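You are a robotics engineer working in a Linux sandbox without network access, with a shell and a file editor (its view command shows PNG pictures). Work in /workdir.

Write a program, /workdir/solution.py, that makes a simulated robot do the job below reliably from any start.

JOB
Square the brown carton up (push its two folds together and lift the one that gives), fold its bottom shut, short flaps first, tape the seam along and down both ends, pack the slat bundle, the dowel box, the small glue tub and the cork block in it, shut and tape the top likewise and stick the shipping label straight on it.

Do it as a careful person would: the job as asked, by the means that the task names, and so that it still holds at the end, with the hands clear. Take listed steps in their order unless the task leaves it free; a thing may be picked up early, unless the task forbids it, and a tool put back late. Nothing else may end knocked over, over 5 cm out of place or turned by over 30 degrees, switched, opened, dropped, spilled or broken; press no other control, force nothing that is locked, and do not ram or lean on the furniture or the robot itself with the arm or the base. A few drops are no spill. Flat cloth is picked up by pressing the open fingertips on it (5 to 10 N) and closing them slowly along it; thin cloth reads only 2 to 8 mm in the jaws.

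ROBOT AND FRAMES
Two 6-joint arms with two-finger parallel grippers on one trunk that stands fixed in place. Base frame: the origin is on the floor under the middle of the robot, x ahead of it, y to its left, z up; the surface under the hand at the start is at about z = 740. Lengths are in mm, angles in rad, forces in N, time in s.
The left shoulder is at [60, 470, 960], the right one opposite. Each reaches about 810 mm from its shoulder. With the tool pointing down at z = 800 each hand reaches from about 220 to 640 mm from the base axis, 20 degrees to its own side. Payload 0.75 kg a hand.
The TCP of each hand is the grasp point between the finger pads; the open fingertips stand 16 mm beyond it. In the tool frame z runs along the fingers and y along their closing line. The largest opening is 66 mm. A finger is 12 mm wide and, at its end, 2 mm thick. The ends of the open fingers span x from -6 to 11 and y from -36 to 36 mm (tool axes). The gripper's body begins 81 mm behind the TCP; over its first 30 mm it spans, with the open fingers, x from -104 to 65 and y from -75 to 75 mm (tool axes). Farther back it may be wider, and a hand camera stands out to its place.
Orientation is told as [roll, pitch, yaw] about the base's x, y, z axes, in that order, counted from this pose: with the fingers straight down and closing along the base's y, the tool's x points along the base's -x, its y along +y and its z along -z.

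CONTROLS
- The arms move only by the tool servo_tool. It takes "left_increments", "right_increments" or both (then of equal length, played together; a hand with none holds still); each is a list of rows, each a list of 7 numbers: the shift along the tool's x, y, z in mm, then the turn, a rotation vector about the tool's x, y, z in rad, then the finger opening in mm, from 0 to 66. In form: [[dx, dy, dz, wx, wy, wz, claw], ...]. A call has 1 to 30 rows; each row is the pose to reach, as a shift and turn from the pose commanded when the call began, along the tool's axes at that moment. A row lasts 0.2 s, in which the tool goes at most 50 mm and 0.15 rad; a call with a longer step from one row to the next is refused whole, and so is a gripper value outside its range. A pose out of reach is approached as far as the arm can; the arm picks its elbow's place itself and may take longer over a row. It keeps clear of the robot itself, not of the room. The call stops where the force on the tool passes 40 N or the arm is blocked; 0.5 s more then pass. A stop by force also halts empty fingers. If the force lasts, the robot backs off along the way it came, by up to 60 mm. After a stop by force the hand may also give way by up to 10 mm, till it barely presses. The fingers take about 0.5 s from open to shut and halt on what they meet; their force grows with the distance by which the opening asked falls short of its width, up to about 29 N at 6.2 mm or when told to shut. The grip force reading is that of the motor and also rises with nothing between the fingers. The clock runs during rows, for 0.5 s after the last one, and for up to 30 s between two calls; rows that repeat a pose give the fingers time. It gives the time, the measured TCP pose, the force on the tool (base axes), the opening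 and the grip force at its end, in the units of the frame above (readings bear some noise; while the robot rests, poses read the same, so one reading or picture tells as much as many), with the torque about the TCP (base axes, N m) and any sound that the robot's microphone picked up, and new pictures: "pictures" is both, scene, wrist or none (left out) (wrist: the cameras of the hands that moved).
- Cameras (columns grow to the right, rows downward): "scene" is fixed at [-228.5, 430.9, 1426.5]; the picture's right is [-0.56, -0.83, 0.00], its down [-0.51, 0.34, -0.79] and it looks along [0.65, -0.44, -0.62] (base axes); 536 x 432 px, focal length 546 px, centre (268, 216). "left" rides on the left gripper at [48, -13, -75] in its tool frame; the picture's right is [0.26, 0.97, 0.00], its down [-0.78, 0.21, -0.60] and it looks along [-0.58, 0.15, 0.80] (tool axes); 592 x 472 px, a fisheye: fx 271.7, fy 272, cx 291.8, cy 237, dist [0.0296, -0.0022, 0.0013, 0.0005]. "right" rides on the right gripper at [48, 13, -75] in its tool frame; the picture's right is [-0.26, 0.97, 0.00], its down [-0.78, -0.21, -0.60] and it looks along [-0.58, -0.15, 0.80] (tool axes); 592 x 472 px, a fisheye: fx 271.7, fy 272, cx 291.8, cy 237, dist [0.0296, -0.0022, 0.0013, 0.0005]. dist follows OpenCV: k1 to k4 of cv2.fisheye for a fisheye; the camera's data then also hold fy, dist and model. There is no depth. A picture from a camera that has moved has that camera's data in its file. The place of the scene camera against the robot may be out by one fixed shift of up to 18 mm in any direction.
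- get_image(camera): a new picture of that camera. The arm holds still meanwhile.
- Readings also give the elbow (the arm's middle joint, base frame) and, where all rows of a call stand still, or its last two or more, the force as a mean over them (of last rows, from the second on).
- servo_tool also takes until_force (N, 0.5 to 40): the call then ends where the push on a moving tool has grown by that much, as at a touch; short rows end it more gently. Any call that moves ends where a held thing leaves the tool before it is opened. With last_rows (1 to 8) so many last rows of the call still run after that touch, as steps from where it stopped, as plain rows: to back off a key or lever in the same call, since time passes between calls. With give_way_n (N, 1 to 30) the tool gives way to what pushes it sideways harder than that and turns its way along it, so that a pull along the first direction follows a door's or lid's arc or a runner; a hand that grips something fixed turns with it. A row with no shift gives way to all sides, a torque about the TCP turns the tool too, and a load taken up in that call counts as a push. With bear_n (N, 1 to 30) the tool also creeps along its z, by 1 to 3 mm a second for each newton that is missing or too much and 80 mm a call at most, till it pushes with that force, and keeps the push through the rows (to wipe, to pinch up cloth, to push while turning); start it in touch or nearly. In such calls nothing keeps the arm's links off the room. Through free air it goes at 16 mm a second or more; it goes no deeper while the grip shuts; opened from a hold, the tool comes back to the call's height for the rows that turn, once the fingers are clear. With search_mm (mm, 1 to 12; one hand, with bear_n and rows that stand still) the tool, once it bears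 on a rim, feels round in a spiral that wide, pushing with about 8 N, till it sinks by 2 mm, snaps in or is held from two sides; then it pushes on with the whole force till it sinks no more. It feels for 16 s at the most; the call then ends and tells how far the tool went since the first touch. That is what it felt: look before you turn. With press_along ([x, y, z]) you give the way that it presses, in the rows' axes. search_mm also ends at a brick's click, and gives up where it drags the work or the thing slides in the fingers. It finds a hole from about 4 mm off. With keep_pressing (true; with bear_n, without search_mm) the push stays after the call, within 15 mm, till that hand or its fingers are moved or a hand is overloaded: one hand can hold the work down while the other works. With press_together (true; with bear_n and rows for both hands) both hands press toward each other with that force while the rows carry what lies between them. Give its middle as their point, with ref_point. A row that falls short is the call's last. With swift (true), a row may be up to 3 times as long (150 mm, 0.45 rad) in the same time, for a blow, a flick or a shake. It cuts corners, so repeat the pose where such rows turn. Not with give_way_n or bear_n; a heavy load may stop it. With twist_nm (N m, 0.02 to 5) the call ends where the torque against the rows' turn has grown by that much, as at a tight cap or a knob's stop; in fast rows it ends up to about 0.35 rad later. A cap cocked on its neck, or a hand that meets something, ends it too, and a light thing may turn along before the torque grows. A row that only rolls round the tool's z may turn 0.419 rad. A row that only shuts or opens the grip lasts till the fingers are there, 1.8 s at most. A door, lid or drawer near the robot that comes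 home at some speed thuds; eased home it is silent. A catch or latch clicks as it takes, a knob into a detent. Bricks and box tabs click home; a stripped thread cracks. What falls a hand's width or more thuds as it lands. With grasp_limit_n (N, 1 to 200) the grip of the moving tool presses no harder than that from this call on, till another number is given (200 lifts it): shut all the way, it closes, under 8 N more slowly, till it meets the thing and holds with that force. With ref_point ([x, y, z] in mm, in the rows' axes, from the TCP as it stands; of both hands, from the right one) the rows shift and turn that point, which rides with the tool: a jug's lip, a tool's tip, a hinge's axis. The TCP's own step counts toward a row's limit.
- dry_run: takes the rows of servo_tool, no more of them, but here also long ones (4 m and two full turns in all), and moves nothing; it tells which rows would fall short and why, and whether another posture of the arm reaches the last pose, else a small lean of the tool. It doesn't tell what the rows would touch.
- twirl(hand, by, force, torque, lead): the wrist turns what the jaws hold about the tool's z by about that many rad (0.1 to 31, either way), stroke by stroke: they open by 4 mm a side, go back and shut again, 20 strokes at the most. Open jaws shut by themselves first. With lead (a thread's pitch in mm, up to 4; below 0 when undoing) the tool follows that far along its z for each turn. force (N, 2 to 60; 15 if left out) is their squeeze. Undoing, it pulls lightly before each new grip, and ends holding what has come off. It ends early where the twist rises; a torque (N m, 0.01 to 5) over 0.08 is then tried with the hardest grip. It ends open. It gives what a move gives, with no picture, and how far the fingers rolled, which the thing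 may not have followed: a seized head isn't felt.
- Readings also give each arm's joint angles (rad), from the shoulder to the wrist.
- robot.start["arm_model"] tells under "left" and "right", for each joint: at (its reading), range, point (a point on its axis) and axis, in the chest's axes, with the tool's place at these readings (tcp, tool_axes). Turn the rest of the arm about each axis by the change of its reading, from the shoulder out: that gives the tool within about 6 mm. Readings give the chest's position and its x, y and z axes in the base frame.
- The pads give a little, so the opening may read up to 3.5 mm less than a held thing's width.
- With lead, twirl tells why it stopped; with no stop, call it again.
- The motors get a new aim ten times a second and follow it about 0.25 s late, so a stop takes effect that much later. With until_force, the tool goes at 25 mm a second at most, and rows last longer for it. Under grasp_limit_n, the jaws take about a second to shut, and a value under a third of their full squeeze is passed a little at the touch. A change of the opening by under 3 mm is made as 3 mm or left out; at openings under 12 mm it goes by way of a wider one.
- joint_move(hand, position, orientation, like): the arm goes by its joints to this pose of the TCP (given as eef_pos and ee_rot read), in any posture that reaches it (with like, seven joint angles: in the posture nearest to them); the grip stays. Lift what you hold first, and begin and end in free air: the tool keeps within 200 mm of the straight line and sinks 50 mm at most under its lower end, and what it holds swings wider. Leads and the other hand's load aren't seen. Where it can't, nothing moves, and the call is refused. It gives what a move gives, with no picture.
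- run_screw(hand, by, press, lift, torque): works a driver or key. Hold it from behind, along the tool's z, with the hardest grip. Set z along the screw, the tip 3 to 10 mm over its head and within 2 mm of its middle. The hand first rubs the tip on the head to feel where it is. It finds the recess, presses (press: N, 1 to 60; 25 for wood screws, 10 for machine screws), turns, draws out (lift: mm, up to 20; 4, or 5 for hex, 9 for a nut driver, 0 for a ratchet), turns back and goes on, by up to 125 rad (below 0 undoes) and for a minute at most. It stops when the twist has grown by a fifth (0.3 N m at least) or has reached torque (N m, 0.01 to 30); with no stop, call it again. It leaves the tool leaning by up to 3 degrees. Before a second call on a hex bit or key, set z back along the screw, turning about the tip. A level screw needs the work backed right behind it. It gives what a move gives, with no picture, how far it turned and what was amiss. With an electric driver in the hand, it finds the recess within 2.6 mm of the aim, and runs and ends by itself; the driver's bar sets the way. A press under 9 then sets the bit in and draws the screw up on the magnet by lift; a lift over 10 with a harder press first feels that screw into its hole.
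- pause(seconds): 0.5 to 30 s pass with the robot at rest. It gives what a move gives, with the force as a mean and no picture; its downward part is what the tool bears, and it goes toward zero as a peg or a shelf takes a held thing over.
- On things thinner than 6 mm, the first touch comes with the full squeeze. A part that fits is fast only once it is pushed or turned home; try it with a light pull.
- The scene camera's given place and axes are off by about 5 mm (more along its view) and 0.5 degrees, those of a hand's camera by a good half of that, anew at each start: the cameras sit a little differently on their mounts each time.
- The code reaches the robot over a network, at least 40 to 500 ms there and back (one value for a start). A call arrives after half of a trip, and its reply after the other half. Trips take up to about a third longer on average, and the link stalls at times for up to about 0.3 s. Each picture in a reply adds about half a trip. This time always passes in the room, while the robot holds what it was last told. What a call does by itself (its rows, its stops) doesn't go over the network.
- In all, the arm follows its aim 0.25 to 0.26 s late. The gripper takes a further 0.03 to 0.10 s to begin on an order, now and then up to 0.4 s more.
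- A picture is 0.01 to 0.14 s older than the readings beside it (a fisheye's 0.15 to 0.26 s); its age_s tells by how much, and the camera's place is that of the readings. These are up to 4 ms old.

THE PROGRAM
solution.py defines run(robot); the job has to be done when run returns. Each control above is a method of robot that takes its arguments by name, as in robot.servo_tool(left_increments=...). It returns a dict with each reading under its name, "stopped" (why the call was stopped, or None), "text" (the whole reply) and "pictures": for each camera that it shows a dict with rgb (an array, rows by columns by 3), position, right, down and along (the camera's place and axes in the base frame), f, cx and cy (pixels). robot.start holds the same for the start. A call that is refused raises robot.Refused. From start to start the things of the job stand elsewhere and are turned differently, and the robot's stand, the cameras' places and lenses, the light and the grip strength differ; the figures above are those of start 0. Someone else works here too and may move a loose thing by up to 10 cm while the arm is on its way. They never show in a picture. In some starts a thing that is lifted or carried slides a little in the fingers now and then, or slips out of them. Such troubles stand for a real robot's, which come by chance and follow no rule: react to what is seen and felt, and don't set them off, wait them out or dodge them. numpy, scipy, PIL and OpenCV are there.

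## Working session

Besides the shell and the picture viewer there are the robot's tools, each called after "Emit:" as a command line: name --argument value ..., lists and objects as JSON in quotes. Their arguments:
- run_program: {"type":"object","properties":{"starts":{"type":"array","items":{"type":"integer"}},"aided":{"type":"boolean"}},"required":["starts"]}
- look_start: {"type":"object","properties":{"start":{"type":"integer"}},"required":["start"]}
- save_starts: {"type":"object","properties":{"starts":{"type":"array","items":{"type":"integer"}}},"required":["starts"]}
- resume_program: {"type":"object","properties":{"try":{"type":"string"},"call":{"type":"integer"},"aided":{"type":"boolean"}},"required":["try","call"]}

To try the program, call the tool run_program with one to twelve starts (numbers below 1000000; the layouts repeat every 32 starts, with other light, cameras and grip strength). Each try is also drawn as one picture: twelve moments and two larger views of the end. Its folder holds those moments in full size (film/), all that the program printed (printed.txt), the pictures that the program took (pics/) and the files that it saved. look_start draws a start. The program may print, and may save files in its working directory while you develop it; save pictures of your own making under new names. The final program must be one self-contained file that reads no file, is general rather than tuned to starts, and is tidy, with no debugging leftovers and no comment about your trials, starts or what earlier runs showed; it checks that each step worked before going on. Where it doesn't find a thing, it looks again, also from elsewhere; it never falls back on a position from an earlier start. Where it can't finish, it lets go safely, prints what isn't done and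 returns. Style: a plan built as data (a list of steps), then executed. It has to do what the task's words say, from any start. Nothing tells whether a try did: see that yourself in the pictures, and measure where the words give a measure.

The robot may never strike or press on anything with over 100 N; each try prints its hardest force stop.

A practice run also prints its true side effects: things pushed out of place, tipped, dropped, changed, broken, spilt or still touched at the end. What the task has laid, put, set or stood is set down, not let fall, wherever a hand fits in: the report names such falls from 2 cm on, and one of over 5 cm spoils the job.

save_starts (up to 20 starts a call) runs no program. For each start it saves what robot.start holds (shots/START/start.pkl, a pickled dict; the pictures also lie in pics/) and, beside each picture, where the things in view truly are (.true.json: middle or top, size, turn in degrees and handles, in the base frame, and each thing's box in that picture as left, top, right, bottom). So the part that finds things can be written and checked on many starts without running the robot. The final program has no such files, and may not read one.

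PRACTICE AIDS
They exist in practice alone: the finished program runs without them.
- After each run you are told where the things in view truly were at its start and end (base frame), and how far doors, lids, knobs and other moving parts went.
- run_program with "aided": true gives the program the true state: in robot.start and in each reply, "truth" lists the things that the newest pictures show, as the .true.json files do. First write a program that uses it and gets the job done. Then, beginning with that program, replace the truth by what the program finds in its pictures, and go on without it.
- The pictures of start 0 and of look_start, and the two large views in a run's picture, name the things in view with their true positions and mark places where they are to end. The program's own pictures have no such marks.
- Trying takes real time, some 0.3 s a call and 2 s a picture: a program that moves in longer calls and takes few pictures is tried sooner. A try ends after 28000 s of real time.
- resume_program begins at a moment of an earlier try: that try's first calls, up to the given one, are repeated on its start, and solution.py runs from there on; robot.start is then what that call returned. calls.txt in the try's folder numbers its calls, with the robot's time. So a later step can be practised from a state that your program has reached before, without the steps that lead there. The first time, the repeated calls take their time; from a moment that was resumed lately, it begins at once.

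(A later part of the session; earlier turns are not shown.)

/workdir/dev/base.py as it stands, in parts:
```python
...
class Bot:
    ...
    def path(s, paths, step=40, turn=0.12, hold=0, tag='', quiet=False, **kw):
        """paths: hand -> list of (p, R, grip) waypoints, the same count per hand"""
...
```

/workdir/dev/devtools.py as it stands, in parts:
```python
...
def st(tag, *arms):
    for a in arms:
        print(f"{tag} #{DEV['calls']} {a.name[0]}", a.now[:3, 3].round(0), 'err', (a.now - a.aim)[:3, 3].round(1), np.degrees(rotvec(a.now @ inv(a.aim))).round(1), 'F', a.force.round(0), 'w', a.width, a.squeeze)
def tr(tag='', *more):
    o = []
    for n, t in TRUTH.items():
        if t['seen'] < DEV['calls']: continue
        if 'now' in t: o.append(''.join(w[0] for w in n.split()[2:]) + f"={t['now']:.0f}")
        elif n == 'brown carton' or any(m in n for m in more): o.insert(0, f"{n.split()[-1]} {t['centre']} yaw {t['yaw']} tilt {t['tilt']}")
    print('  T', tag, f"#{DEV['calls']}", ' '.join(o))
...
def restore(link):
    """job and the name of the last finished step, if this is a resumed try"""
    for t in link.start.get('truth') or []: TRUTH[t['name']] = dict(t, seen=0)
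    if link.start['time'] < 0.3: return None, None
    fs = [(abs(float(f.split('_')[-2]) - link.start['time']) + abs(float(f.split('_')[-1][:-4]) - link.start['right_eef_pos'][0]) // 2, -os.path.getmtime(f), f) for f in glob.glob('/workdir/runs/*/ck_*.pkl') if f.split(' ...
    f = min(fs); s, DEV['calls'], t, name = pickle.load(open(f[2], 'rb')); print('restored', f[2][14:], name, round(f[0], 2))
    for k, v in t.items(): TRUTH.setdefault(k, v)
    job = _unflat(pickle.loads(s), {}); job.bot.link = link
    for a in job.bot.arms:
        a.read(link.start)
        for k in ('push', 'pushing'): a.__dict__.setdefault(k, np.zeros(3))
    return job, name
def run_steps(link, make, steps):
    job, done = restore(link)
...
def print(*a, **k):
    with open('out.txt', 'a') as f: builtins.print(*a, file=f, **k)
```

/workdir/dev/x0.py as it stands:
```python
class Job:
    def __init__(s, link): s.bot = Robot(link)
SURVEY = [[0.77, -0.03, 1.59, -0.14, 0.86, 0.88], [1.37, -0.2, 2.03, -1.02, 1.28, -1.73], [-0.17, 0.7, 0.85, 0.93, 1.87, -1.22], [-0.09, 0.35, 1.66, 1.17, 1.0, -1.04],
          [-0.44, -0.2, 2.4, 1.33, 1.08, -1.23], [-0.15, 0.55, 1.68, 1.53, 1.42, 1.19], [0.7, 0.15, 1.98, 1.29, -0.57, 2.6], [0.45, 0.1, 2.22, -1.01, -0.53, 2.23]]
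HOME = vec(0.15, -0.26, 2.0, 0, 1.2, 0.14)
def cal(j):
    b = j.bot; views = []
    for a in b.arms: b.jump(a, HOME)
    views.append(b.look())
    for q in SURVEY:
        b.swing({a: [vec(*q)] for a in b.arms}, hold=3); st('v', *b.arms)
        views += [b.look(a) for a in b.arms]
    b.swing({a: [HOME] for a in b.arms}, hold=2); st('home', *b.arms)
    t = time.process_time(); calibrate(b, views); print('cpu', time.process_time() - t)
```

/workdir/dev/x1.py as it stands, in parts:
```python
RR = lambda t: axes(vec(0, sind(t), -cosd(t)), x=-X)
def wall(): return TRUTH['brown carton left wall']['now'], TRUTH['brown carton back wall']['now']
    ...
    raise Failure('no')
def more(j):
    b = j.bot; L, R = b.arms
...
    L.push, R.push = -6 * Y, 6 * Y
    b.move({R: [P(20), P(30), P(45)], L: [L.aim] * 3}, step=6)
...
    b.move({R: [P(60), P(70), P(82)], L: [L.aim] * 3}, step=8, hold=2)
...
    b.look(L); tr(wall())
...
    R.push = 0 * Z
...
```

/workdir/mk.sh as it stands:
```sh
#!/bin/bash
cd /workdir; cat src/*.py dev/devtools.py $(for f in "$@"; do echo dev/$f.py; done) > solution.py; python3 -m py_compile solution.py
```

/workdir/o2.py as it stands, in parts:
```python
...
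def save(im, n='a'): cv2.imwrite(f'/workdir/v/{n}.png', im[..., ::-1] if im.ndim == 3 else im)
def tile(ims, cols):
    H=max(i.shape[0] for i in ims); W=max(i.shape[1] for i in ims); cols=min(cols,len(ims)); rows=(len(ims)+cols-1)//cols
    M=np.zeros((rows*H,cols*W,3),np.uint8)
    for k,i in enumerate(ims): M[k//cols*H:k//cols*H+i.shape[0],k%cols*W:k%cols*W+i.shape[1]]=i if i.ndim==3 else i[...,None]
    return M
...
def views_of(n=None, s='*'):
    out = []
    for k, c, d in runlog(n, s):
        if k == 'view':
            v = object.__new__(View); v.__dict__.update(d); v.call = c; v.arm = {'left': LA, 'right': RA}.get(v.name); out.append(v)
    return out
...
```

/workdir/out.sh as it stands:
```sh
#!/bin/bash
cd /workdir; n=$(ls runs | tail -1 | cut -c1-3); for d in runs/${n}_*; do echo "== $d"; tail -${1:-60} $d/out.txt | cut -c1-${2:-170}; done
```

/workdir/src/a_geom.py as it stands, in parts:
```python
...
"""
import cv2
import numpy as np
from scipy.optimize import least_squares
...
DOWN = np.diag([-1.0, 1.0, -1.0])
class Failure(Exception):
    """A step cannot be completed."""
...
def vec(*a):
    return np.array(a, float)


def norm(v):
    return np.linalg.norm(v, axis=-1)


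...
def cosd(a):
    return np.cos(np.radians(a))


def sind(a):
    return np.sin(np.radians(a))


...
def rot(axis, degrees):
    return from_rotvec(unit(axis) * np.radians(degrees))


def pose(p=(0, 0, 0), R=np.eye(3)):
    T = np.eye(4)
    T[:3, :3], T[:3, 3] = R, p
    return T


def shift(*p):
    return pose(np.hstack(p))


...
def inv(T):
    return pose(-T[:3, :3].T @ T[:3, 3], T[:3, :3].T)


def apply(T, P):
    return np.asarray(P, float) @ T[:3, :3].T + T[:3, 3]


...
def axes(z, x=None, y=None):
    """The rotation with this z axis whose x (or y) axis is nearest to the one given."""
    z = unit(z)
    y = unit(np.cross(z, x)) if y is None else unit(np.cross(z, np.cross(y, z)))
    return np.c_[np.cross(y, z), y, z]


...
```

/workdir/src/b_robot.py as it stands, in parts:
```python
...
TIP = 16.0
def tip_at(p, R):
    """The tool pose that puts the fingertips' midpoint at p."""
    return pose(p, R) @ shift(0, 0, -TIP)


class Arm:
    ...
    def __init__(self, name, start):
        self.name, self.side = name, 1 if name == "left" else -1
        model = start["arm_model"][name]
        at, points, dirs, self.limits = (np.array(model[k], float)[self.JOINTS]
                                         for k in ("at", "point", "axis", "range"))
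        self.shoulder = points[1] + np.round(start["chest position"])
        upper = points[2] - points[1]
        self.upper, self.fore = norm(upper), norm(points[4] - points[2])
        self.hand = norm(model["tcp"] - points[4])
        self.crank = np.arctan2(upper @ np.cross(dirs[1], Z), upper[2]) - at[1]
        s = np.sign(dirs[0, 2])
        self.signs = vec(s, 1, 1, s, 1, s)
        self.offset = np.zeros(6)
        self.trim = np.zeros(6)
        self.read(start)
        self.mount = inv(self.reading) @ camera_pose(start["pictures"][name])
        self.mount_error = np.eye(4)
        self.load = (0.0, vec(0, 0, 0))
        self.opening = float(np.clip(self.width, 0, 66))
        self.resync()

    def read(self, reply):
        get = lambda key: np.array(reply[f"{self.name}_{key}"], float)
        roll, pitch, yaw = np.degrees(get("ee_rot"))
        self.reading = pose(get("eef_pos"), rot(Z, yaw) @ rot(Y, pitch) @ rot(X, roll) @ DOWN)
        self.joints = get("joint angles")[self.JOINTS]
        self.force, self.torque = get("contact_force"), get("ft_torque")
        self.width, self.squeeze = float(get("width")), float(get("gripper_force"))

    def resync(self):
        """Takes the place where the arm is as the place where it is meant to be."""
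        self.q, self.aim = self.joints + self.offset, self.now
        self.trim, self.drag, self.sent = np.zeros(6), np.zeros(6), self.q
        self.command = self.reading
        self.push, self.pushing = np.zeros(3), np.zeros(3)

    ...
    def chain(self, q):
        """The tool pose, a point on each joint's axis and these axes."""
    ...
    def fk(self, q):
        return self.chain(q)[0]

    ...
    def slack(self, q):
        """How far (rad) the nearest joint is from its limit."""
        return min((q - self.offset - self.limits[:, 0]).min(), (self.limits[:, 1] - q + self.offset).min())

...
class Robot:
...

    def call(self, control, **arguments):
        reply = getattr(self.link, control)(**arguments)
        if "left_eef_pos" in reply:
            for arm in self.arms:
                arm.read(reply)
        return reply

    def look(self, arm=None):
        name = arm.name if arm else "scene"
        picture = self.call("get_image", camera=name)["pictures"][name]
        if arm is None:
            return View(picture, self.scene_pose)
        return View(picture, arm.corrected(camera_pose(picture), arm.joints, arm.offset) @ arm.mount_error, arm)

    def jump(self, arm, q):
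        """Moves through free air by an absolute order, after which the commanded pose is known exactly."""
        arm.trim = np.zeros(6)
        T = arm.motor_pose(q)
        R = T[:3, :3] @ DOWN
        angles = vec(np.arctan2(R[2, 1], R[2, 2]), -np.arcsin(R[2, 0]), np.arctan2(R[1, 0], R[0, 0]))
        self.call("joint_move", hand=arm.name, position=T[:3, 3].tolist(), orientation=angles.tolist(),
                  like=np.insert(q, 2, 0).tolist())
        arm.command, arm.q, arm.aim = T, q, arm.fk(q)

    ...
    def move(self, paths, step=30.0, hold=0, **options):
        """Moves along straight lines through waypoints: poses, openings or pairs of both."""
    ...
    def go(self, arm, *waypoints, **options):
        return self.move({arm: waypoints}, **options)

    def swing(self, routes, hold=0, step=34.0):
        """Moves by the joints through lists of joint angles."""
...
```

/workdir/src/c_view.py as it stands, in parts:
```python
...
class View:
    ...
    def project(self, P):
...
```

```bash
cd /workdir && ./out.sh 60 130
```

```text
== runs/024_start15
restored 022_start15/ck_108.5_440.pkl more 0.1
120 #67 r [438.  51. 883.] err [ -2.3  -3.5 -10.7] [-1.2  0.4  0.3] F [-8. -8.  2.] w 66.0 0.0
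  T (49.9, 130.1) #69 carton [440.0, 92.0, 742.0] yaw -88.0 tilt 0 bw=130 bbf=0 btf=0 lw=50 lbf=0 ltf=0 rw=50 fbf=0 ftf=0
  T (46.6, 133.4) #71 carton [440.0, 92.0, 742.0] yaw -88.0 tilt 0 bw=133 bbf=0 btf=0 lw=47 rw=47 rbf=0 rtf=-0 fbf=0 ftf=0
  T (46.6, 133.4) #73 carton [440.0, 92.0, 742.0] yaw -88.0 tilt 0 bw=133 bbf=0 btf=0 lw=47 rw=47 rbf=0 rtf=-0 fbf=0 ftf=0
145 #77 r [438.  92. 846.] err [-1.5 -6.2 -9.5] [-1.1  0.2  0.1] F [ -9. -10.   2.] w 66.0 0.1
  T (32.1, 147.9) #79 carton [441.0, 118.0, 742.0] yaw -88.0 tilt 0 bw=148 bbf=0 btf=0 lw=32 lbf=0 ltf=0 rw=32 fbf=0 ftf=0
  T (34.5, 145.5) #81 carton [440.0, 125.0, 742.0] yaw -87.0 tilt 0 bw=146 bbf=0 btf=0 lw=34 rw=34 rbf=0 rtf=-0 fbf=0 ftf=0
  T (34.5, 145.5) #83 carton [440.0, 125.0, 742.0] yaw -87.0 tilt 0 bw=146 bbf=0 btf=0 lw=34 lbf=0 rw=34 rbf=0 rtf=-0 fbf=0
165 #87 r [440. 119. 791.] err [ -0.3  -6.2 -11.4] [-1.4  0.1  0.2] F [ -9. -12.   3.] w 66.0 0.0
  T (9.1, 171.0) #89 carton [441.0, 165.0, 742.0] yaw -86.0 tilt 0 bw=171 bbf=0 btf=0 lw=9 lbf=0 ltf=0 rw=9 fbf=0 ftf=0
  T (19.1, 160.9) #91 carton [441.0, 165.0, 742.0] yaw -86.0 tilt 0 bw=161 bbf=0 btf=0 lw=19 rw=19 rbf=0 rtf=-0 fbf=0 ftf=0
  T (19.1, 160.9) #93 carton [441.0, 165.0, 742.0] yaw -86.0 tilt 0 bw=161 bbf=0 btf=0 lw=19 lbf=0 rw=19 rbf=0 rtf=-0 fbf=0
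CK over call 95 t=221
```

```bash
cd /workdir && python3 - <<'EOF'
s=open('dev/x1.py').read()
s=s[:s.index('def over')]+'''def more(j):
    b = j.bot; L, R = b.arms
    P = lambda a, r=150: tip_at(vec(438, -32 - r * cosd(a), 746 + r * sind(a)), RR(15 + a / 4)) @ shift(0, 33, 0)
    L.push, R.push = -6 * Y, 6 * Y
    b.move({R: [P(20), P(30), P(45)], L: [L.aim] * 3}, step=6)
    L.push, R.push = -3 * Y, 3 * Y - 7 * Z
    b.move({R: [P(60), P(70), P(82)], L: [L.aim] * 3}, step=8, hold=2)
    L.push = 0 * Y; b.go(L, L.aim, shift(0, 15, 10) @ L.aim, shift(0, 150, 130) @ L.aim, step=15)
    R.push = -7 * Z
    b.go(R, *map(P, (90, 100, 110, 120)), step=8, hold=2); st(120, R)
    for w in (2, 5, 10, 20): b.call('pause', seconds=w); st(w, R)
    b.look(L); tr(wall())
    b.go(R, *map(P, (110, 100, 90)), step=8, hold=2); st(90, R)
    R.push = 0 * Z
    b.go(R, R.aim, hold=3); st(90, R); b.look(L); tr(wall())
    b.go(R, P(90, 156), step=2); st(90, R); b.look(L); tr(wall())
    b.go(R, P(90, 220), step=8); b.look(R); tr(wall())
def run(link): run_steps(link, Job, 'cal square more')
'''
open('dev/x1.py','w').write(s)
EOF
./mk.sh x0 x1
```

```text
(no output)
```

Emit:
resume_program --try "019_start15" --call 49 --aided true

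```text
start 15: the program ran to its end; ended at 150 s after 16 calls; force stops 0; side effects: none; picture: runs/025_start15/film.png
truly, at the start (base frame, mm): brown carton middle [433.0, 75.0, 742.0], turned -90.0 degrees; slat bundle middle [451.0, 364.0, 755.0], turned -178.0 degrees; brown carton inside top [393.0, 75.0, 818.0], turned -90.0 degrees; dowel box middle [431.0, 476.0, 757.0], turned 71.0 degrees; small glue tub middle [609.0, 54.0, 757.0], turned 3.0 degrees; cork block middle [610.0, 206.0, 754.0], turned 98.0 degrees; shipping label middle [493.0, -445.0, 815.0], turned -90.0 degrees; brown carton back bottom flap middle [349.0, -75.0, 751.0], turned to 0.0 degrees (shut 90.0, open 0.0); brown carton back wall middle [433.0, -75.0, 751.0], turned to 178.0 degrees (shut 90.0, open 0.0); brown carton left wall middle [433.0, 110.0, 748.0], turned to 2.0 degrees (shut 90.0, open 0.0); brown carton left top flap middle [513.0, 110.0, 748.0], turned to 0.0 degrees (shut 90.0, open 0.0); brown carton left bottom flap middle [353.0, 110.0, 748.0], turned to 0.0 degrees (shut 90.0, open 0.0); brown carton front bottom flap middle [349.0, 75.0, 742.0], turned to 0.0 degrees (shut 90.0, open 0.0); brown carton back top flap middle [517.0, -75.0, 751.0], turned to 0.0 degrees (shut 90.0, open 0.0); brown carton front top flap middle [517.0, 75.0, 742.0], turned to 0.0 degrees (shut 90.0, open 0.0); red tape gun middle [462.0, -291.0, 769.0], turned 10.0 degrees
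truly, at the end (base frame, mm): brown carton middle [438.0, 67.0, 742.0], turned -88.0 degrees; slat bundle middle [451.0, 364.0, 755.0], turned -178.0 degrees; dowel box middle [431.0, 476.0, 757.0], turned 71.0 degrees; cork block middle [610.0, 206.0, 754.0], turned 98.0 degrees; shipping label middle [493.0, -445.0, 815.0], turned -90.0 degrees; brown carton back wall middle [440.0, 26.0, 890.0], turned to 106.0 degrees (shut 90.0, open 0.0); brown carton back bottom flap middle [356.0, 23.0, 890.0], turned to 0.0 degrees (shut 90.0, open 0.0); brown carton back top flap middle [523.0, 29.0, 890.0], turned to 0.0 degrees (shut 90.0, open 0.0); brown carton right wall middle [443.0, -65.0, 815.0], turned to 74.0 degrees (shut 90.0, open 0.0); brown carton right bottom flap middle [363.0, -68.0, 815.0], turned to 0.2 degrees (shut 90.0, open 0.0); brown carton right top flap middle [523.0, -63.0, 815.0], turned to -0.0 degrees (shut 90.0, open 0.0); brown carton left wall middle [435.0, 158.0, 816.0], turned to 74.0 degrees (shut 90.0, open 0.0); brown carton left top flap middle [515.0, 161.0, 816.0], turned to 0.0 degrees (shut 90.0, open 0.0); brown carton left bottom flap middle [355.0, 155.0, 816.0], turned to 0.0 degrees (shut 90.0, open 0.0); brown carton front bottom flap middle [354.0, 64.0, 742.0], turned to 0.3 degrees (shut 90.0, open 0.0); brown carton front top flap middle [522.0, 70.0, 742.0], turned to 0.0 degrees (shut 90.0, open 0.0)
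truly, parts that move: brown carton back bottom flap turns from 90 (shut) to 0 (open) degrees: 0 at the start, 0 to 0 on the way, 0 at the end; brown carton back wall turns from 90 (shut) to 0 (open) degrees: 178 at the start, 57.8 to 178 on the way, 106 at the end; brown carton left wall turns from 90 (shut) to 0 (open) degrees: 2 at the start, 2 to 122.2 on the way, 74 at the end; brown carton left top flap turns from 90 (shut) to 0 (open) degrees: 0 at the start, 0 to 0 on the way, 0 at the end; brown carton left bottom flap turns from 90 (shut) to 0 (open) degrees: 0 at the start, 0 to 0 on the way, 0 at the end; brown carton front bottom flap turns from 90 (shut) to 0 (open) degrees: 0 at the start, 0 to 0.3 on the way, 0.3 at the end; brown carton back top flap turns from 90 (shut) to 0 (open) degrees: 0 at the start, 0 to 0 on the way, 0 at the end; brown carton front top flap turns from 90 (shut) to 0 (open) degrees: 0 at the start, 0 to 0 on the way, 0 at the end
```

```bash
cd /workdir && ./out.sh 60 130
```

```text
== runs/025_start15
restored 019_start15/ck_87.0_435.pkl square 0.1
120 #53 r [435.  56. 911.] err [-3.   1.3  0.5] [-0.2 -0.1  0.4] F [-7. -6.  5.] w 65.3 0.0
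2 #54 r [435.  57. 911.] err [-3.1  1.6  0.4] [-0.2 -0.1  0.4] F [-5. -5.  4.] w 65.3 0.0
5 #55 r [435.  57. 911.] err [-3.1  2.   0.1] [-0.2 -0.1  0.6] F [-4. -3.  5.] w 65.5 0.0
10 #56 r [435.  57. 910.] err [-3.4  2.5 -0.3] [-0.2 -0.1  0.6] F [-3. -2.  3.] w 65.5 0.1
20 #57 r [434.  58. 909.] err [-4.   3.1 -1.2] [-0.2 -0.2  0.7] F [-1.  1.  5.] w 65.5 0.0
  T (122.2, 57.8) #58 carton [439.0, 82.0, 742.0] yaw -88.0 tilt 0 lw=122 bw=58 lbf=0 bbf=0 ltf=0 btf=0 fbf=0 ftf=0
90 #59 r [434. -13. 928.] err [-4.3  2.7 -0.8] [-0.1  0.1  0.7] F [4. 6. 4.] w 65.3 0.0
90 #60 r [436. -15. 929.] err [-1.9  0.7  0.3] [ 0.  -0.2  0.4] F [7. 7. 0.] w 66.0 0.1
  T (97.1, 82.9) #61 lw=97 bw=83 lbf=0 bbf=0 ltf=0 btf=0 fbf=0 rbf=0
90 #62 r [438. -16. 934.] err [ 0.5 -0.4 -0.9] [-0.3  0.1  0.1] F [-1. -0. -4.] w 66.0 0.1
  T (75.9, 104.1) #63 carton [438.0, 67.0, 742.0] yaw -88.0 tilt 0 lw=76 bw=104 lbf=0 bbf=0 ltf=0 btf=0 fbf=0 rbf=0 ftf=0
  T (74.0, 106.0) #65 carton [438.0, 67.0, 742.0] yaw -88.0 tilt 0 lw=74 bw=106 lbf=0 bbf=0 ltf=0 btf=0 rbf=0 rw=74 rtf=-0
CK more call 65 t=150
```

```bash
cd /workdir && python3 - <<'EOF'
s=open('dev/x1.py').read()
s=s[:s.index('def run')]+'''def over(j):
    b = j.bot; L, R = b.arms
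    RL = axes(vec(sind(35), 0, -cosd(35)), y=Y)
    b.go(L, (tip_at(vec(290, 280, 950), RL), 50), tip_at(vec(290, 130, 950), RL), tip_at(vec(300, 130, 770), RL), tip_at(vec(332, 130, 765), RL))
    L.push = -10 * Z; b.go(L, tip_at(vec(332, 130, 748), RL), step=4, hold=2); st('pin', L)
    RT = lambda t: axes(vec(0, sind(t), -cosd(t)), y=-X)
    P = lambda a, r=140: tip_at(vec(442, -32 - r * cosd(a) - 6 * sind(a), 746 + r * sind(a) - 6 * cosd(a)), RT(np.interp(a, (50, 150), (65, 45))))
    b.go(R, shift(0, -60, 100) @ P(45), P(45))
    a0 = 45
    for top, wait in ((120, 0.5), (120, 0.5), (120, 10), (120, 30), (135, 0.5), (150, 0.5), (150, 10)):
        b.go(R, *map(P, np.arange(a0, top + 1, 5)), step=14, hold=1); b.call('pause', seconds=wait); b.look(L); w = wall()[0]
        a0 = 50 if top < 130 else 65
        b.go(R, *map(P, np.arange(top, a0 - 1, -5)), step=14, hold=1); b.look(L); tr((w, wait, wall()[0]))
def run(link): run_steps(link, Job, 'cal square more over')
'''
open('dev/x1.py','w').write(s)
EOF
./mk.sh x0 x1
```

```text
(no output)
```

Emit:
resume_program --try "022_start15" --call 62 --aided true

```text
start 15: the program ran to its end; ended at 233 s after 38 calls; force stops 0; side effects: pk carton back bottom is still touched; picture: runs/026_start15/film.png
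truly, at the start (base frame, mm): brown carton middle [433.0, 75.0, 742.0], turned -90.0 degrees; slat bundle middle [451.0, 364.0, 755.0], turned -178.0 degrees; brown carton inside top [393.0, 75.0, 818.0], turned -90.0 degrees; dowel box middle [431.0, 476.0, 757.0], turned 71.0 degrees; small glue tub middle [609.0, 54.0, 757.0], turned 3.0 degrees; cork block middle [610.0, 206.0, 754.0], turned 98.0 degrees; shipping label middle [493.0, -445.0, 815.0], turned -90.0 degrees; brown carton back bottom flap middle [349.0, -75.0, 751.0], turned to 0.0 degrees (shut 90.0, open 0.0); brown carton back wall middle [433.0, -75.0, 751.0], turned to 178.0 degrees (shut 90.0, open 0.0); brown carton left wall middle [433.0, 110.0, 748.0], turned to 2.0 degrees (shut 90.0, open 0.0); brown carton left top flap middle [513.0, 110.0, 748.0], turned to 0.0 degrees (shut 90.0, open 0.0); brown carton left bottom flap middle [353.0, 110.0, 748.0], turned to 0.0 degrees (shut 90.0, open 0.0); brown carton front bottom flap middle [349.0, 75.0, 742.0], turned to 0.0 degrees (shut 90.0, open 0.0); brown carton back top flap middle [517.0, -75.0, 751.0], turned to 0.0 degrees (shut 90.0, open 0.0); brown carton front top flap middle [517.0, 75.0, 742.0], turned to 0.0 degrees (shut 90.0, open 0.0); red tape gun middle [462.0, -291.0, 769.0], turned 10.0 degrees
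truly, at the end (base frame, mm): brown carton middle [452.0, 182.0, 742.0], turned -90.0 degrees; slat bundle middle [451.0, 364.0, 755.0], turned -178.0 degrees; brown carton inside top [412.0, 181.0, 819.0], turned -90.0 degrees; dowel box middle [431.0, 476.0, 757.0], turned 71.0 degrees; small glue tub middle [609.0, 54.0, 757.0], turned 3.0 degrees; cork block middle [610.0, 206.0, 754.0], turned 98.0 degrees; shipping label middle [493.0, -445.0, 815.0], turned -90.0 degrees; brown carton front bottom flap middle [368.0, 181.0, 742.0], turned to 1.0 degrees (shut 90.0, open 0.0); brown carton right bottom flap middle [372.0, 88.0, 817.0], turned to 0.3 degrees (shut 90.0, open 0.0); brown carton right wall middle [452.0, 89.0, 817.0], turned to 104.2 degrees (shut 90.0, open 0.0); brown carton back bottom flap middle [367.0, 218.0, 890.0], turned to 1.6 degrees (shut 90.0, open 0.0); brown carton left bottom flap middle [371.0, 311.0, 816.0], turned to 0.0 degrees (shut 90.0, open 0.0); brown carton back wall middle [451.0, 219.0, 891.0], turned to 75.8 degrees (shut 90.0, open 0.0); red tape gun middle [462.0, -291.0, 769.0], turned 10.0 degrees; brown carton front top flap middle [535.0, 183.0, 742.0], turned to 0.0 degrees (shut 90.0, open 0.0); brown carton right top flap middle [532.0, 89.0, 817.0], turned to 0.0 degrees (shut 90.0, open 0.0)
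truly, parts that move: brown carton back bottom flap turns from 90 (shut) to 0 (open) degrees: 0 at the start, 0 to 1.6 on the way, 1.6 at the end; brown carton back wall turns from 90 (shut) to 0 (open) degrees: 178 at the start, 45 to 178 on the way, 75.8 at the end; brown carton left wall turns from 90 (shut) to 0 (open) degrees: 2 at the start, 2 to 135 on the way, 104.3 at the end; brown carton left top flap turns from 90 (shut) to 0 (open) degrees: 0 at the start, 0 to 0 on the way, 0 at the end; brown carton left bottom flap turns from 90 (shut) to 0 (open) degrees: 0 at the start, 0 to 0 on the way, 0 at the end; brown carton front bottom flap turns from 90 (shut) to 0 (open) degrees: 0 at the start, -0.1 to 1 on the way, 1 at the end; brown carton back top flap turns from 90 (shut) to 0 (open) degrees: 0 at the start, 0 to 0 on the way, 0 at the end; brown carton front top flap turns from 90 (shut) to 0 (open) degrees: 0 at the start, 0 to 0 on the way, 0 at the end
```

```bash
cd /workdir && ./out.sh 60 130
```

```text
== runs/026_start15
restored 022_start15/ck_108.5_440.pkl more 0.1
pin #64 l [321. 131. 763.] err [-1.4  0.8  1.8] [-0.1 -0.1  0.4] F [-5.  9. 15.] w 49.0 0.1
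  T (119.3, 0.5, 102.7) #70 carton [446.0, 82.0, 742.0] yaw -89.0 tilt 0 bw=77 bbf=2 lw=103 lbf=0 rw=103 rbf=0 rtf=-0 fbf=-0 ftf=0
  T (120.2, 0.5, 102.6) #75 carton [446.0, 82.0, 742.0] yaw -89.0 tilt 0 bw=77 bbf=2 lw=103 lbf=0 rw=103 rbf=0 rtf=-0 fbf=-0 ftf=0
  T (121.0, 10, 102.6) #80 carton [447.0, 82.0, 742.0] yaw -89.0 tilt 0 bw=77 bbf=2 lw=103 lbf=0 rw=103 rbf=0 rtf=-0 fbf=-0 ftf=0
  T (121.1, 30, 102.6) #85 carton [447.0, 82.0, 742.0] yaw -89.0 tilt 0 bw=77 bbf=2 lw=103 lbf=0 rw=103 rbf=0 rtf=-0 fbf=-0
  T (135.0, 0.5, 102.6) #90 carton [447.0, 82.0, 742.0] yaw -89.0 tilt 0 bw=77 bbf=2 lw=103 lbf=0 rw=103 rbf=0 rtf=-0 fbf=-0 ftf=0
  T (102.6, 0.5, 104.3) #95 carton [454.0, 115.0, 742.0] yaw -87.0 tilt 0 bw=76 bbf=2 lw=104 lbf=0 rw=104 rbf=0 rtf=0 fbf=1
  T (104.3, 10, 104.3) #100 carton [452.0, 182.0, 742.0] yaw -90.0 tilt 0 bw=76 bbf=2 lbf=0 rw=104 rbf=0 rtf=0 fbf=1 ftf=0
CK over call 100 t=233
```

```bash
cd /workdir
cat > src/d_plan.py <<'EOF'

# ---------------------------------------------------------------- planning

HOME = vec(0.15, -0.26, 2.0, 0, 1.2, 0.14)
TABLE = 740.0
PLATFORM = (shift(0, 0, 735), vec(370, 1400, 200))
TABLE_TOP = (shift(700, 0, TABLE - 50), vec(1050, 2400, 100))


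class Solids:
    """A set of boxes, each given as the pose of its middle and its size."""

    def __init__(self, boxes):
        boxes = [PLATFORM, TABLE_TOP, *boxes]
        self.T = np.array([inv(T) for T, _ in boxes])
        self.half = np.array([size for _, size in boxes])[:, None] / 2

    def distance(self, balls):
        out = abs(balls[:, :3] @ self.T[:, :3, :3].transpose(0, 2, 1) + self.T[:, None, :3, 3]) - self.half
        return (norm(np.maximum(out, 0)) + np.minimum(out.max(2), 0) - balls[:, 3]).min()


def ball_distance(a, b):
    return (norm(a[:, None, :3] - b[:, :3]) - a[:, None, 3] - b[:, 3]).min()


HAND_BALLS = np.array([(x, y, -93, 12) for x in (-14, 14) for y in (-64, -42, -20, 0, 20, 42, 64)]
                      + [(x, y, z, 19) for x, z in ((-74, -106), (-92, -112)) for y in (-8, 8)]
                      + [(-48, 0, -124, 20), (52, 10, -78, 16), (52, -10, -78, 16), (40, 0, -96, 18)]
                      + [(0, 0, z, 34) for z in (-125, -160, -200)], float)
FINGER_BALLS = np.array([(x * (5 + 0.13 * d), y * (1 + 0.185 * d), TIP - d, 1 + 0.185 * min(d, 70))
                         for d in (3, 9, 17, 27, 40, 56, 78) for x in (-1, 1) for y in (-1, 1)])


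def arm_balls(arm, q, opening):
    """Balls that fill the arm: first those of the fingers, then those of all the rest."""
    T, points, _ = arm.chain(q)
    balls = np.r_[FINGER_BALLS + np.outer(np.sign(FINGER_BALLS[:, 1]), (0, opening / 2, 0, 0)), HAND_BALLS]
    balls[:, :3] = apply(T, balls[:, :3])
    links = np.r_[np.linspace(points[4], points[2], 8)[1:], np.linspace(points[2], points[1], 6)[1:4]]
    return np.r_[balls, np.c_[links, [34] * 5 + [42] * 5]]


def ease(arm, q):
    """How far a posture is from joint limits and singularities, on the scale of a clearance in mm."""
    return min(120 * arm.slack(q) - 4, 60 * abs(q[4]) - 8, 50 * q[2] - 8)


def rate(arm, path, opening, scenes):
    """The best margin with which the arm can follow these poses, and its postures on the way."""
    tracks = [[q] for q in arm.postures(path[0])]
    for T in path[1:]:
        postures = arm.postures(T) if tracks else []
        tracks = [qs + [q] for qs in tracks for q in postures if q[4] * qs[-1][4] > 0 and abs(q - qs[-1]).max() < 1.5]
    best = (-np.inf, None)
    for qs in tracks:
        margins = [(ease(arm, q), scene.distance(arm_balls(arm, q, opening)[len(FINGER_BALLS):]))
                   for q, scene in zip(qs, scenes)]
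        best = max(best, (np.min(margins) + 0.02 * np.min(margins, 0).sum(), qs), key=lambda b: b[0])
    return best


def choose(options, scenes, enough=20.0):
    """Picks a path for each arm from {arm: (opening, paths)}; earlier paths win if their margin is enough.

    Gives the margin and {arm: (number of the path, postures)}.
    """
    ranked = []
    for arm, (opening, paths) in options.items():
        rated = [(*rate(arm, path, opening, scenes), i) for i, path in enumerate(paths)]
        rated = [(min(m, enough) - 2 * i / len(paths), i, qs) for m, qs, i in rated if qs]
        ranked.append([(m, i, qs, [arm_balls(arm, q, opening) for q in qs])
                       for m, i, qs in sorted(rated, key=lambda r: -r[0])[:40 if len(options) > 1 else 1]])
    best = (-np.inf, None)
    for combination in sorted(itertools.product(*ranked), key=lambda c: sorted(-r[0] for r in c)[::-1]):
        margin = min(r[0] for r in combination)
        if margin <= best[0]:
            break
        if len(combination) > 1:
            margin = min(margin, min(map(ball_distance, combination[0][3], combination[1][3])) - 8)
        if margin > best[0]:
            best = (margin, {arm: r[1:3] for arm, r in zip(options, combination)})
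    return best


def route(robot, arm, goal, scene):
    """Postures by way of which the arm and its cargo get to the goal without touching anything."""
    other = robot.other(arm)
    others = np.r_[arm_balls(other, other.q, other.width), cargo_balls(other, other.q)]

    def clearance(q):
        balls = np.r_[arm_balls(arm, q, arm.width), cargo_balls(arm, q)]
        return min(scene.distance(balls), ball_distance(balls, others) - 8)

    ends = [(q, clearance(q) - 1) for q in (arm.q, goal)]

    def free(a, b):
        steps = np.linspace(a, b, int(abs(b - a).max() / 0.04) + 2)
        return all(clearance(q) > min(20, *(c + 15 * abs(q - end).max() for end, c in ends))
                   for q in (*steps[3::6], *steps))

    def length(via):
        return abs(np.diff([arm.q, *via, goal], axis=0) * (2, 2, 2, 1, 1, 0.5)).max(1).sum()

    if free(arm.q, goal):
        return [goal]
    dice = np.random.default_rng(0)
    detours = [[np.clip(arm.q + (goal - arm.q) * t + size * dice.normal((0, -0.3, -0.1, 0, 0, 0), 0.3),
                        arm.limits[:, 0] + 0.2, arm.limits[:, 1] - 0.2) for t in ts]
               for size in dice.uniform(0.2, 1.8, 250) for ts in ([dice.uniform(size=6)], [0, 1])]
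    for via in sorted(detours, key=length):
        if all(map(free, [arm.q, *via], [*via, goal])):
            return [*via, goal]
    return None


def cargo_balls(arm, q):
    return np.c_[apply(arm.fk(q), arm.cargo[:, :3]), arm.cargo[:, 3]]


def travel(robot, arm, goal, scene):
    """Takes the arm through free air to a posture; wrist flips are left to the joint control."""
    legs = route(robot, arm, goal, scene)
    if legs is None:
        raise Failure(f"the {arm.name} arm finds no free way")
    for q in legs:
        if not arm.synced:
            robot.jump(arm, arm.q)
        steps = np.linspace(arm.q, q, 40)
        straight = np.flatnonzero(abs(steps[:, 4]) < 0.3)
        stopped = None
        if len(straight):
            stopped = straight[0] and robot.swing({arm: [steps[straight[0]]]})
            if not stopped:
                robot.jump(arm, steps[straight[-1]])
        if stopped or robot.swing({arm: [q]}):
            raise Failure(f"the {arm.name} arm was stopped on its way")
EOF
cat > src/e_things.py <<'EOF'


# ---------------------------------------------------------------- things

LENGTH, WIDTH, HEIGHT, FLAP, BOARD = 220.0, 150.0, 91.0, 75.0, 3.5


class Carton:
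    """The carton's middle (x along its length, z toward the end being worked on) and the angles of its creases."""

    def __init__(self, T, corner=2.0, flaps=np.zeros(8)):
        self.T, self.corner, self.flaps = T, corner, np.array(flaps, float)

    def changed(self, **state):
        return Carton(**{**vars(self), **state})

    def folded(self, short, long):
        return self.changed(flaps=np.r_[long, short, long, short, self.flaps[4:]])

    def walls(self):
        """For each wall the middle of its inner face, with y pointing outward, and its length."""
        along, across = LENGTH / 2 * X, WIDTH / 2 * vec(-cosd(self.corner), sind(self.corner), 0)
        corners = [along + across, along - across, -along - across, -along + across]
        return [(self.T @ pose((a + b) / 2, axes(Z, x=b - a)), norm(b - a))
                for a, b in zip(np.roll(corners, 1, 0), corners)]

    def boxes(self):
        """The four walls, the four upper flaps and the four lower flaps."""
        walls, flaps = [], ([], [])
        for i, (T, length) in enumerate(self.walls()):
            middle, height = T @ shift(0, BOARD / 2, 0), HEIGHT - 2 * BOARD * (i % 2)
            walls.append((middle, vec(length, BOARD, height)))
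            for end, up in enumerate((1, -1)):
                hinge = middle @ pose(Z * up * height / 2, rot(X, up * self.flaps[4 * end + i]))
                flaps[end].append((hinge @ shift(0, 0, up * FLAP / 2), vec(length - 6, BOARD, FLAP)))
        return walls + flaps[0] + flaps[1]
EOF
python3 - <<'EOF'
s=open('/workdir/src/a_geom.py').read().replace("import cv2\n","import itertools\n\nimport cv2\n")
open('/workdir/src/a_geom.py','w').write(s)
s=open('/workdir/src/b_robot.py').read()
s=s.replace("        self.load = (0.0, vec(0, 0, 0))\n","        self.load, self.cargo = (0.0, vec(0, 0, 0)), np.zeros((0, 4))\n")
s=s.replace("        self.command = self.reading\n","        self.command, self.synced = self.reading, False\n")
s=s.replace("arm.command, arm.q, arm.aim = T, q, arm.fk(q)","arm.command, arm.q, arm.aim, arm.synced = T, q, arm.fk(q), True")
s=s.replace("""    def call(self, control""","""    def other(self, arm):
        return self.right if arm is self.left else self.left

    def call(self, control""")
open('/workdir/src/b_robot.py','w').write(s)
s=open('/workdir/dev/devtools.py').read()
s=s.replace("np.zeros(3))\n    return job","np.zeros(3))\n        a.__dict__.setdefault('cargo', np.zeros((0, 4))); a.__dict__.setdefault('synced', False)\n    return job")
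open('/workdir/dev/devtools.py','w').write(s)
s=open('/workdir/dev/x0.py').read().replace("HOME = vec(0.15, -0.26, 2.0, 0, 1.2, 0.14)\n","")
s+='''
BIAS = vec(0, -5, 2)
def true_pose(name):
    t = TRUTH[name]; return pose(t['centre'] + BIAS, rot(Z, t['yaw']))
ITEMS = ['slat bundle', 'dowel box', 'small glue tub', 'cork block']
def things(*skip):
    out = [(true_pose(n), vec(*TRUTH[n]['size'])) for n in ITEMS + ['red tape gun'] if n not in skip]
    return out + [(true_pose('shipping label') @ shift(0, 14, -37), vec(120, 146, 76)), (pose((797, 0, 873), rot(Y, 30)), vec(10, 420, 300))]
def lying():
    a = TRUTH[max((n for n in TRUTH if n.endswith(('left wall', 'right wall'))), key=lambda n: TRUTH[n]['seen'])]['now']
    return Carton(true_pose('brown carton') @ pose((75 * cosd(a), 0, 1.5 + 75 * sind(a)), axes(Y, y=Z)), a)
def approach(b, options, scenes, now):
    m, picks = choose(options, scenes); print('  pick', round(m, 1), picks and {a.name: (p[0], p[1][0]) for a, p in picks.items()})
    if m < 0: raise Failure('no way')
    for a, (i, qs) in picks.items():
        if a.opening != options[a][0]: b.go(a, float(options[a][0]))
        travel(b, a, qs[0], now)
    return [p[0] for p in picks.values()]
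def leaning(tilts, azs, rolls):
    return [rot(Z, az) @ rot(Y, t) @ rot(Z, r) @ DOWN for t in tilts for az in azs for r in rolls]
'''
open('/workdir/dev/x0.py','w').write(s)
EOF
rm -f v/a.png; python3 - <<'EOF'
from o2 import *
ims=[]
for n,c in ((22,62),(14,40),(21,37)):
    v=[v for v in views_of(n) if v.call==c][0]
    now,q,w=v.hands['left']; sc=4; im=up(v.rgb,sc); im=(255*(im/255.)**.55).astype(np.uint8)
    B=arm_balls(LA,q,w)
    for b in B:
        p=(v.project(b[:3])+.5)*sc; cv2.circle(im,tuple(p.astype(int)),int(sc*272*b[3]/norm(b[:3]-v.eye)),(0,255,0),1)
    p=(v.project(apply(now,(0,0,-80)))*sc).astype(int); r=300
    ims.append(im[max(0,p[1]-r):p[1]+r,max(0,p[0]-r):p[0]+r])
save(tile(ims,3))
EOF
```

```text
(no output)
```

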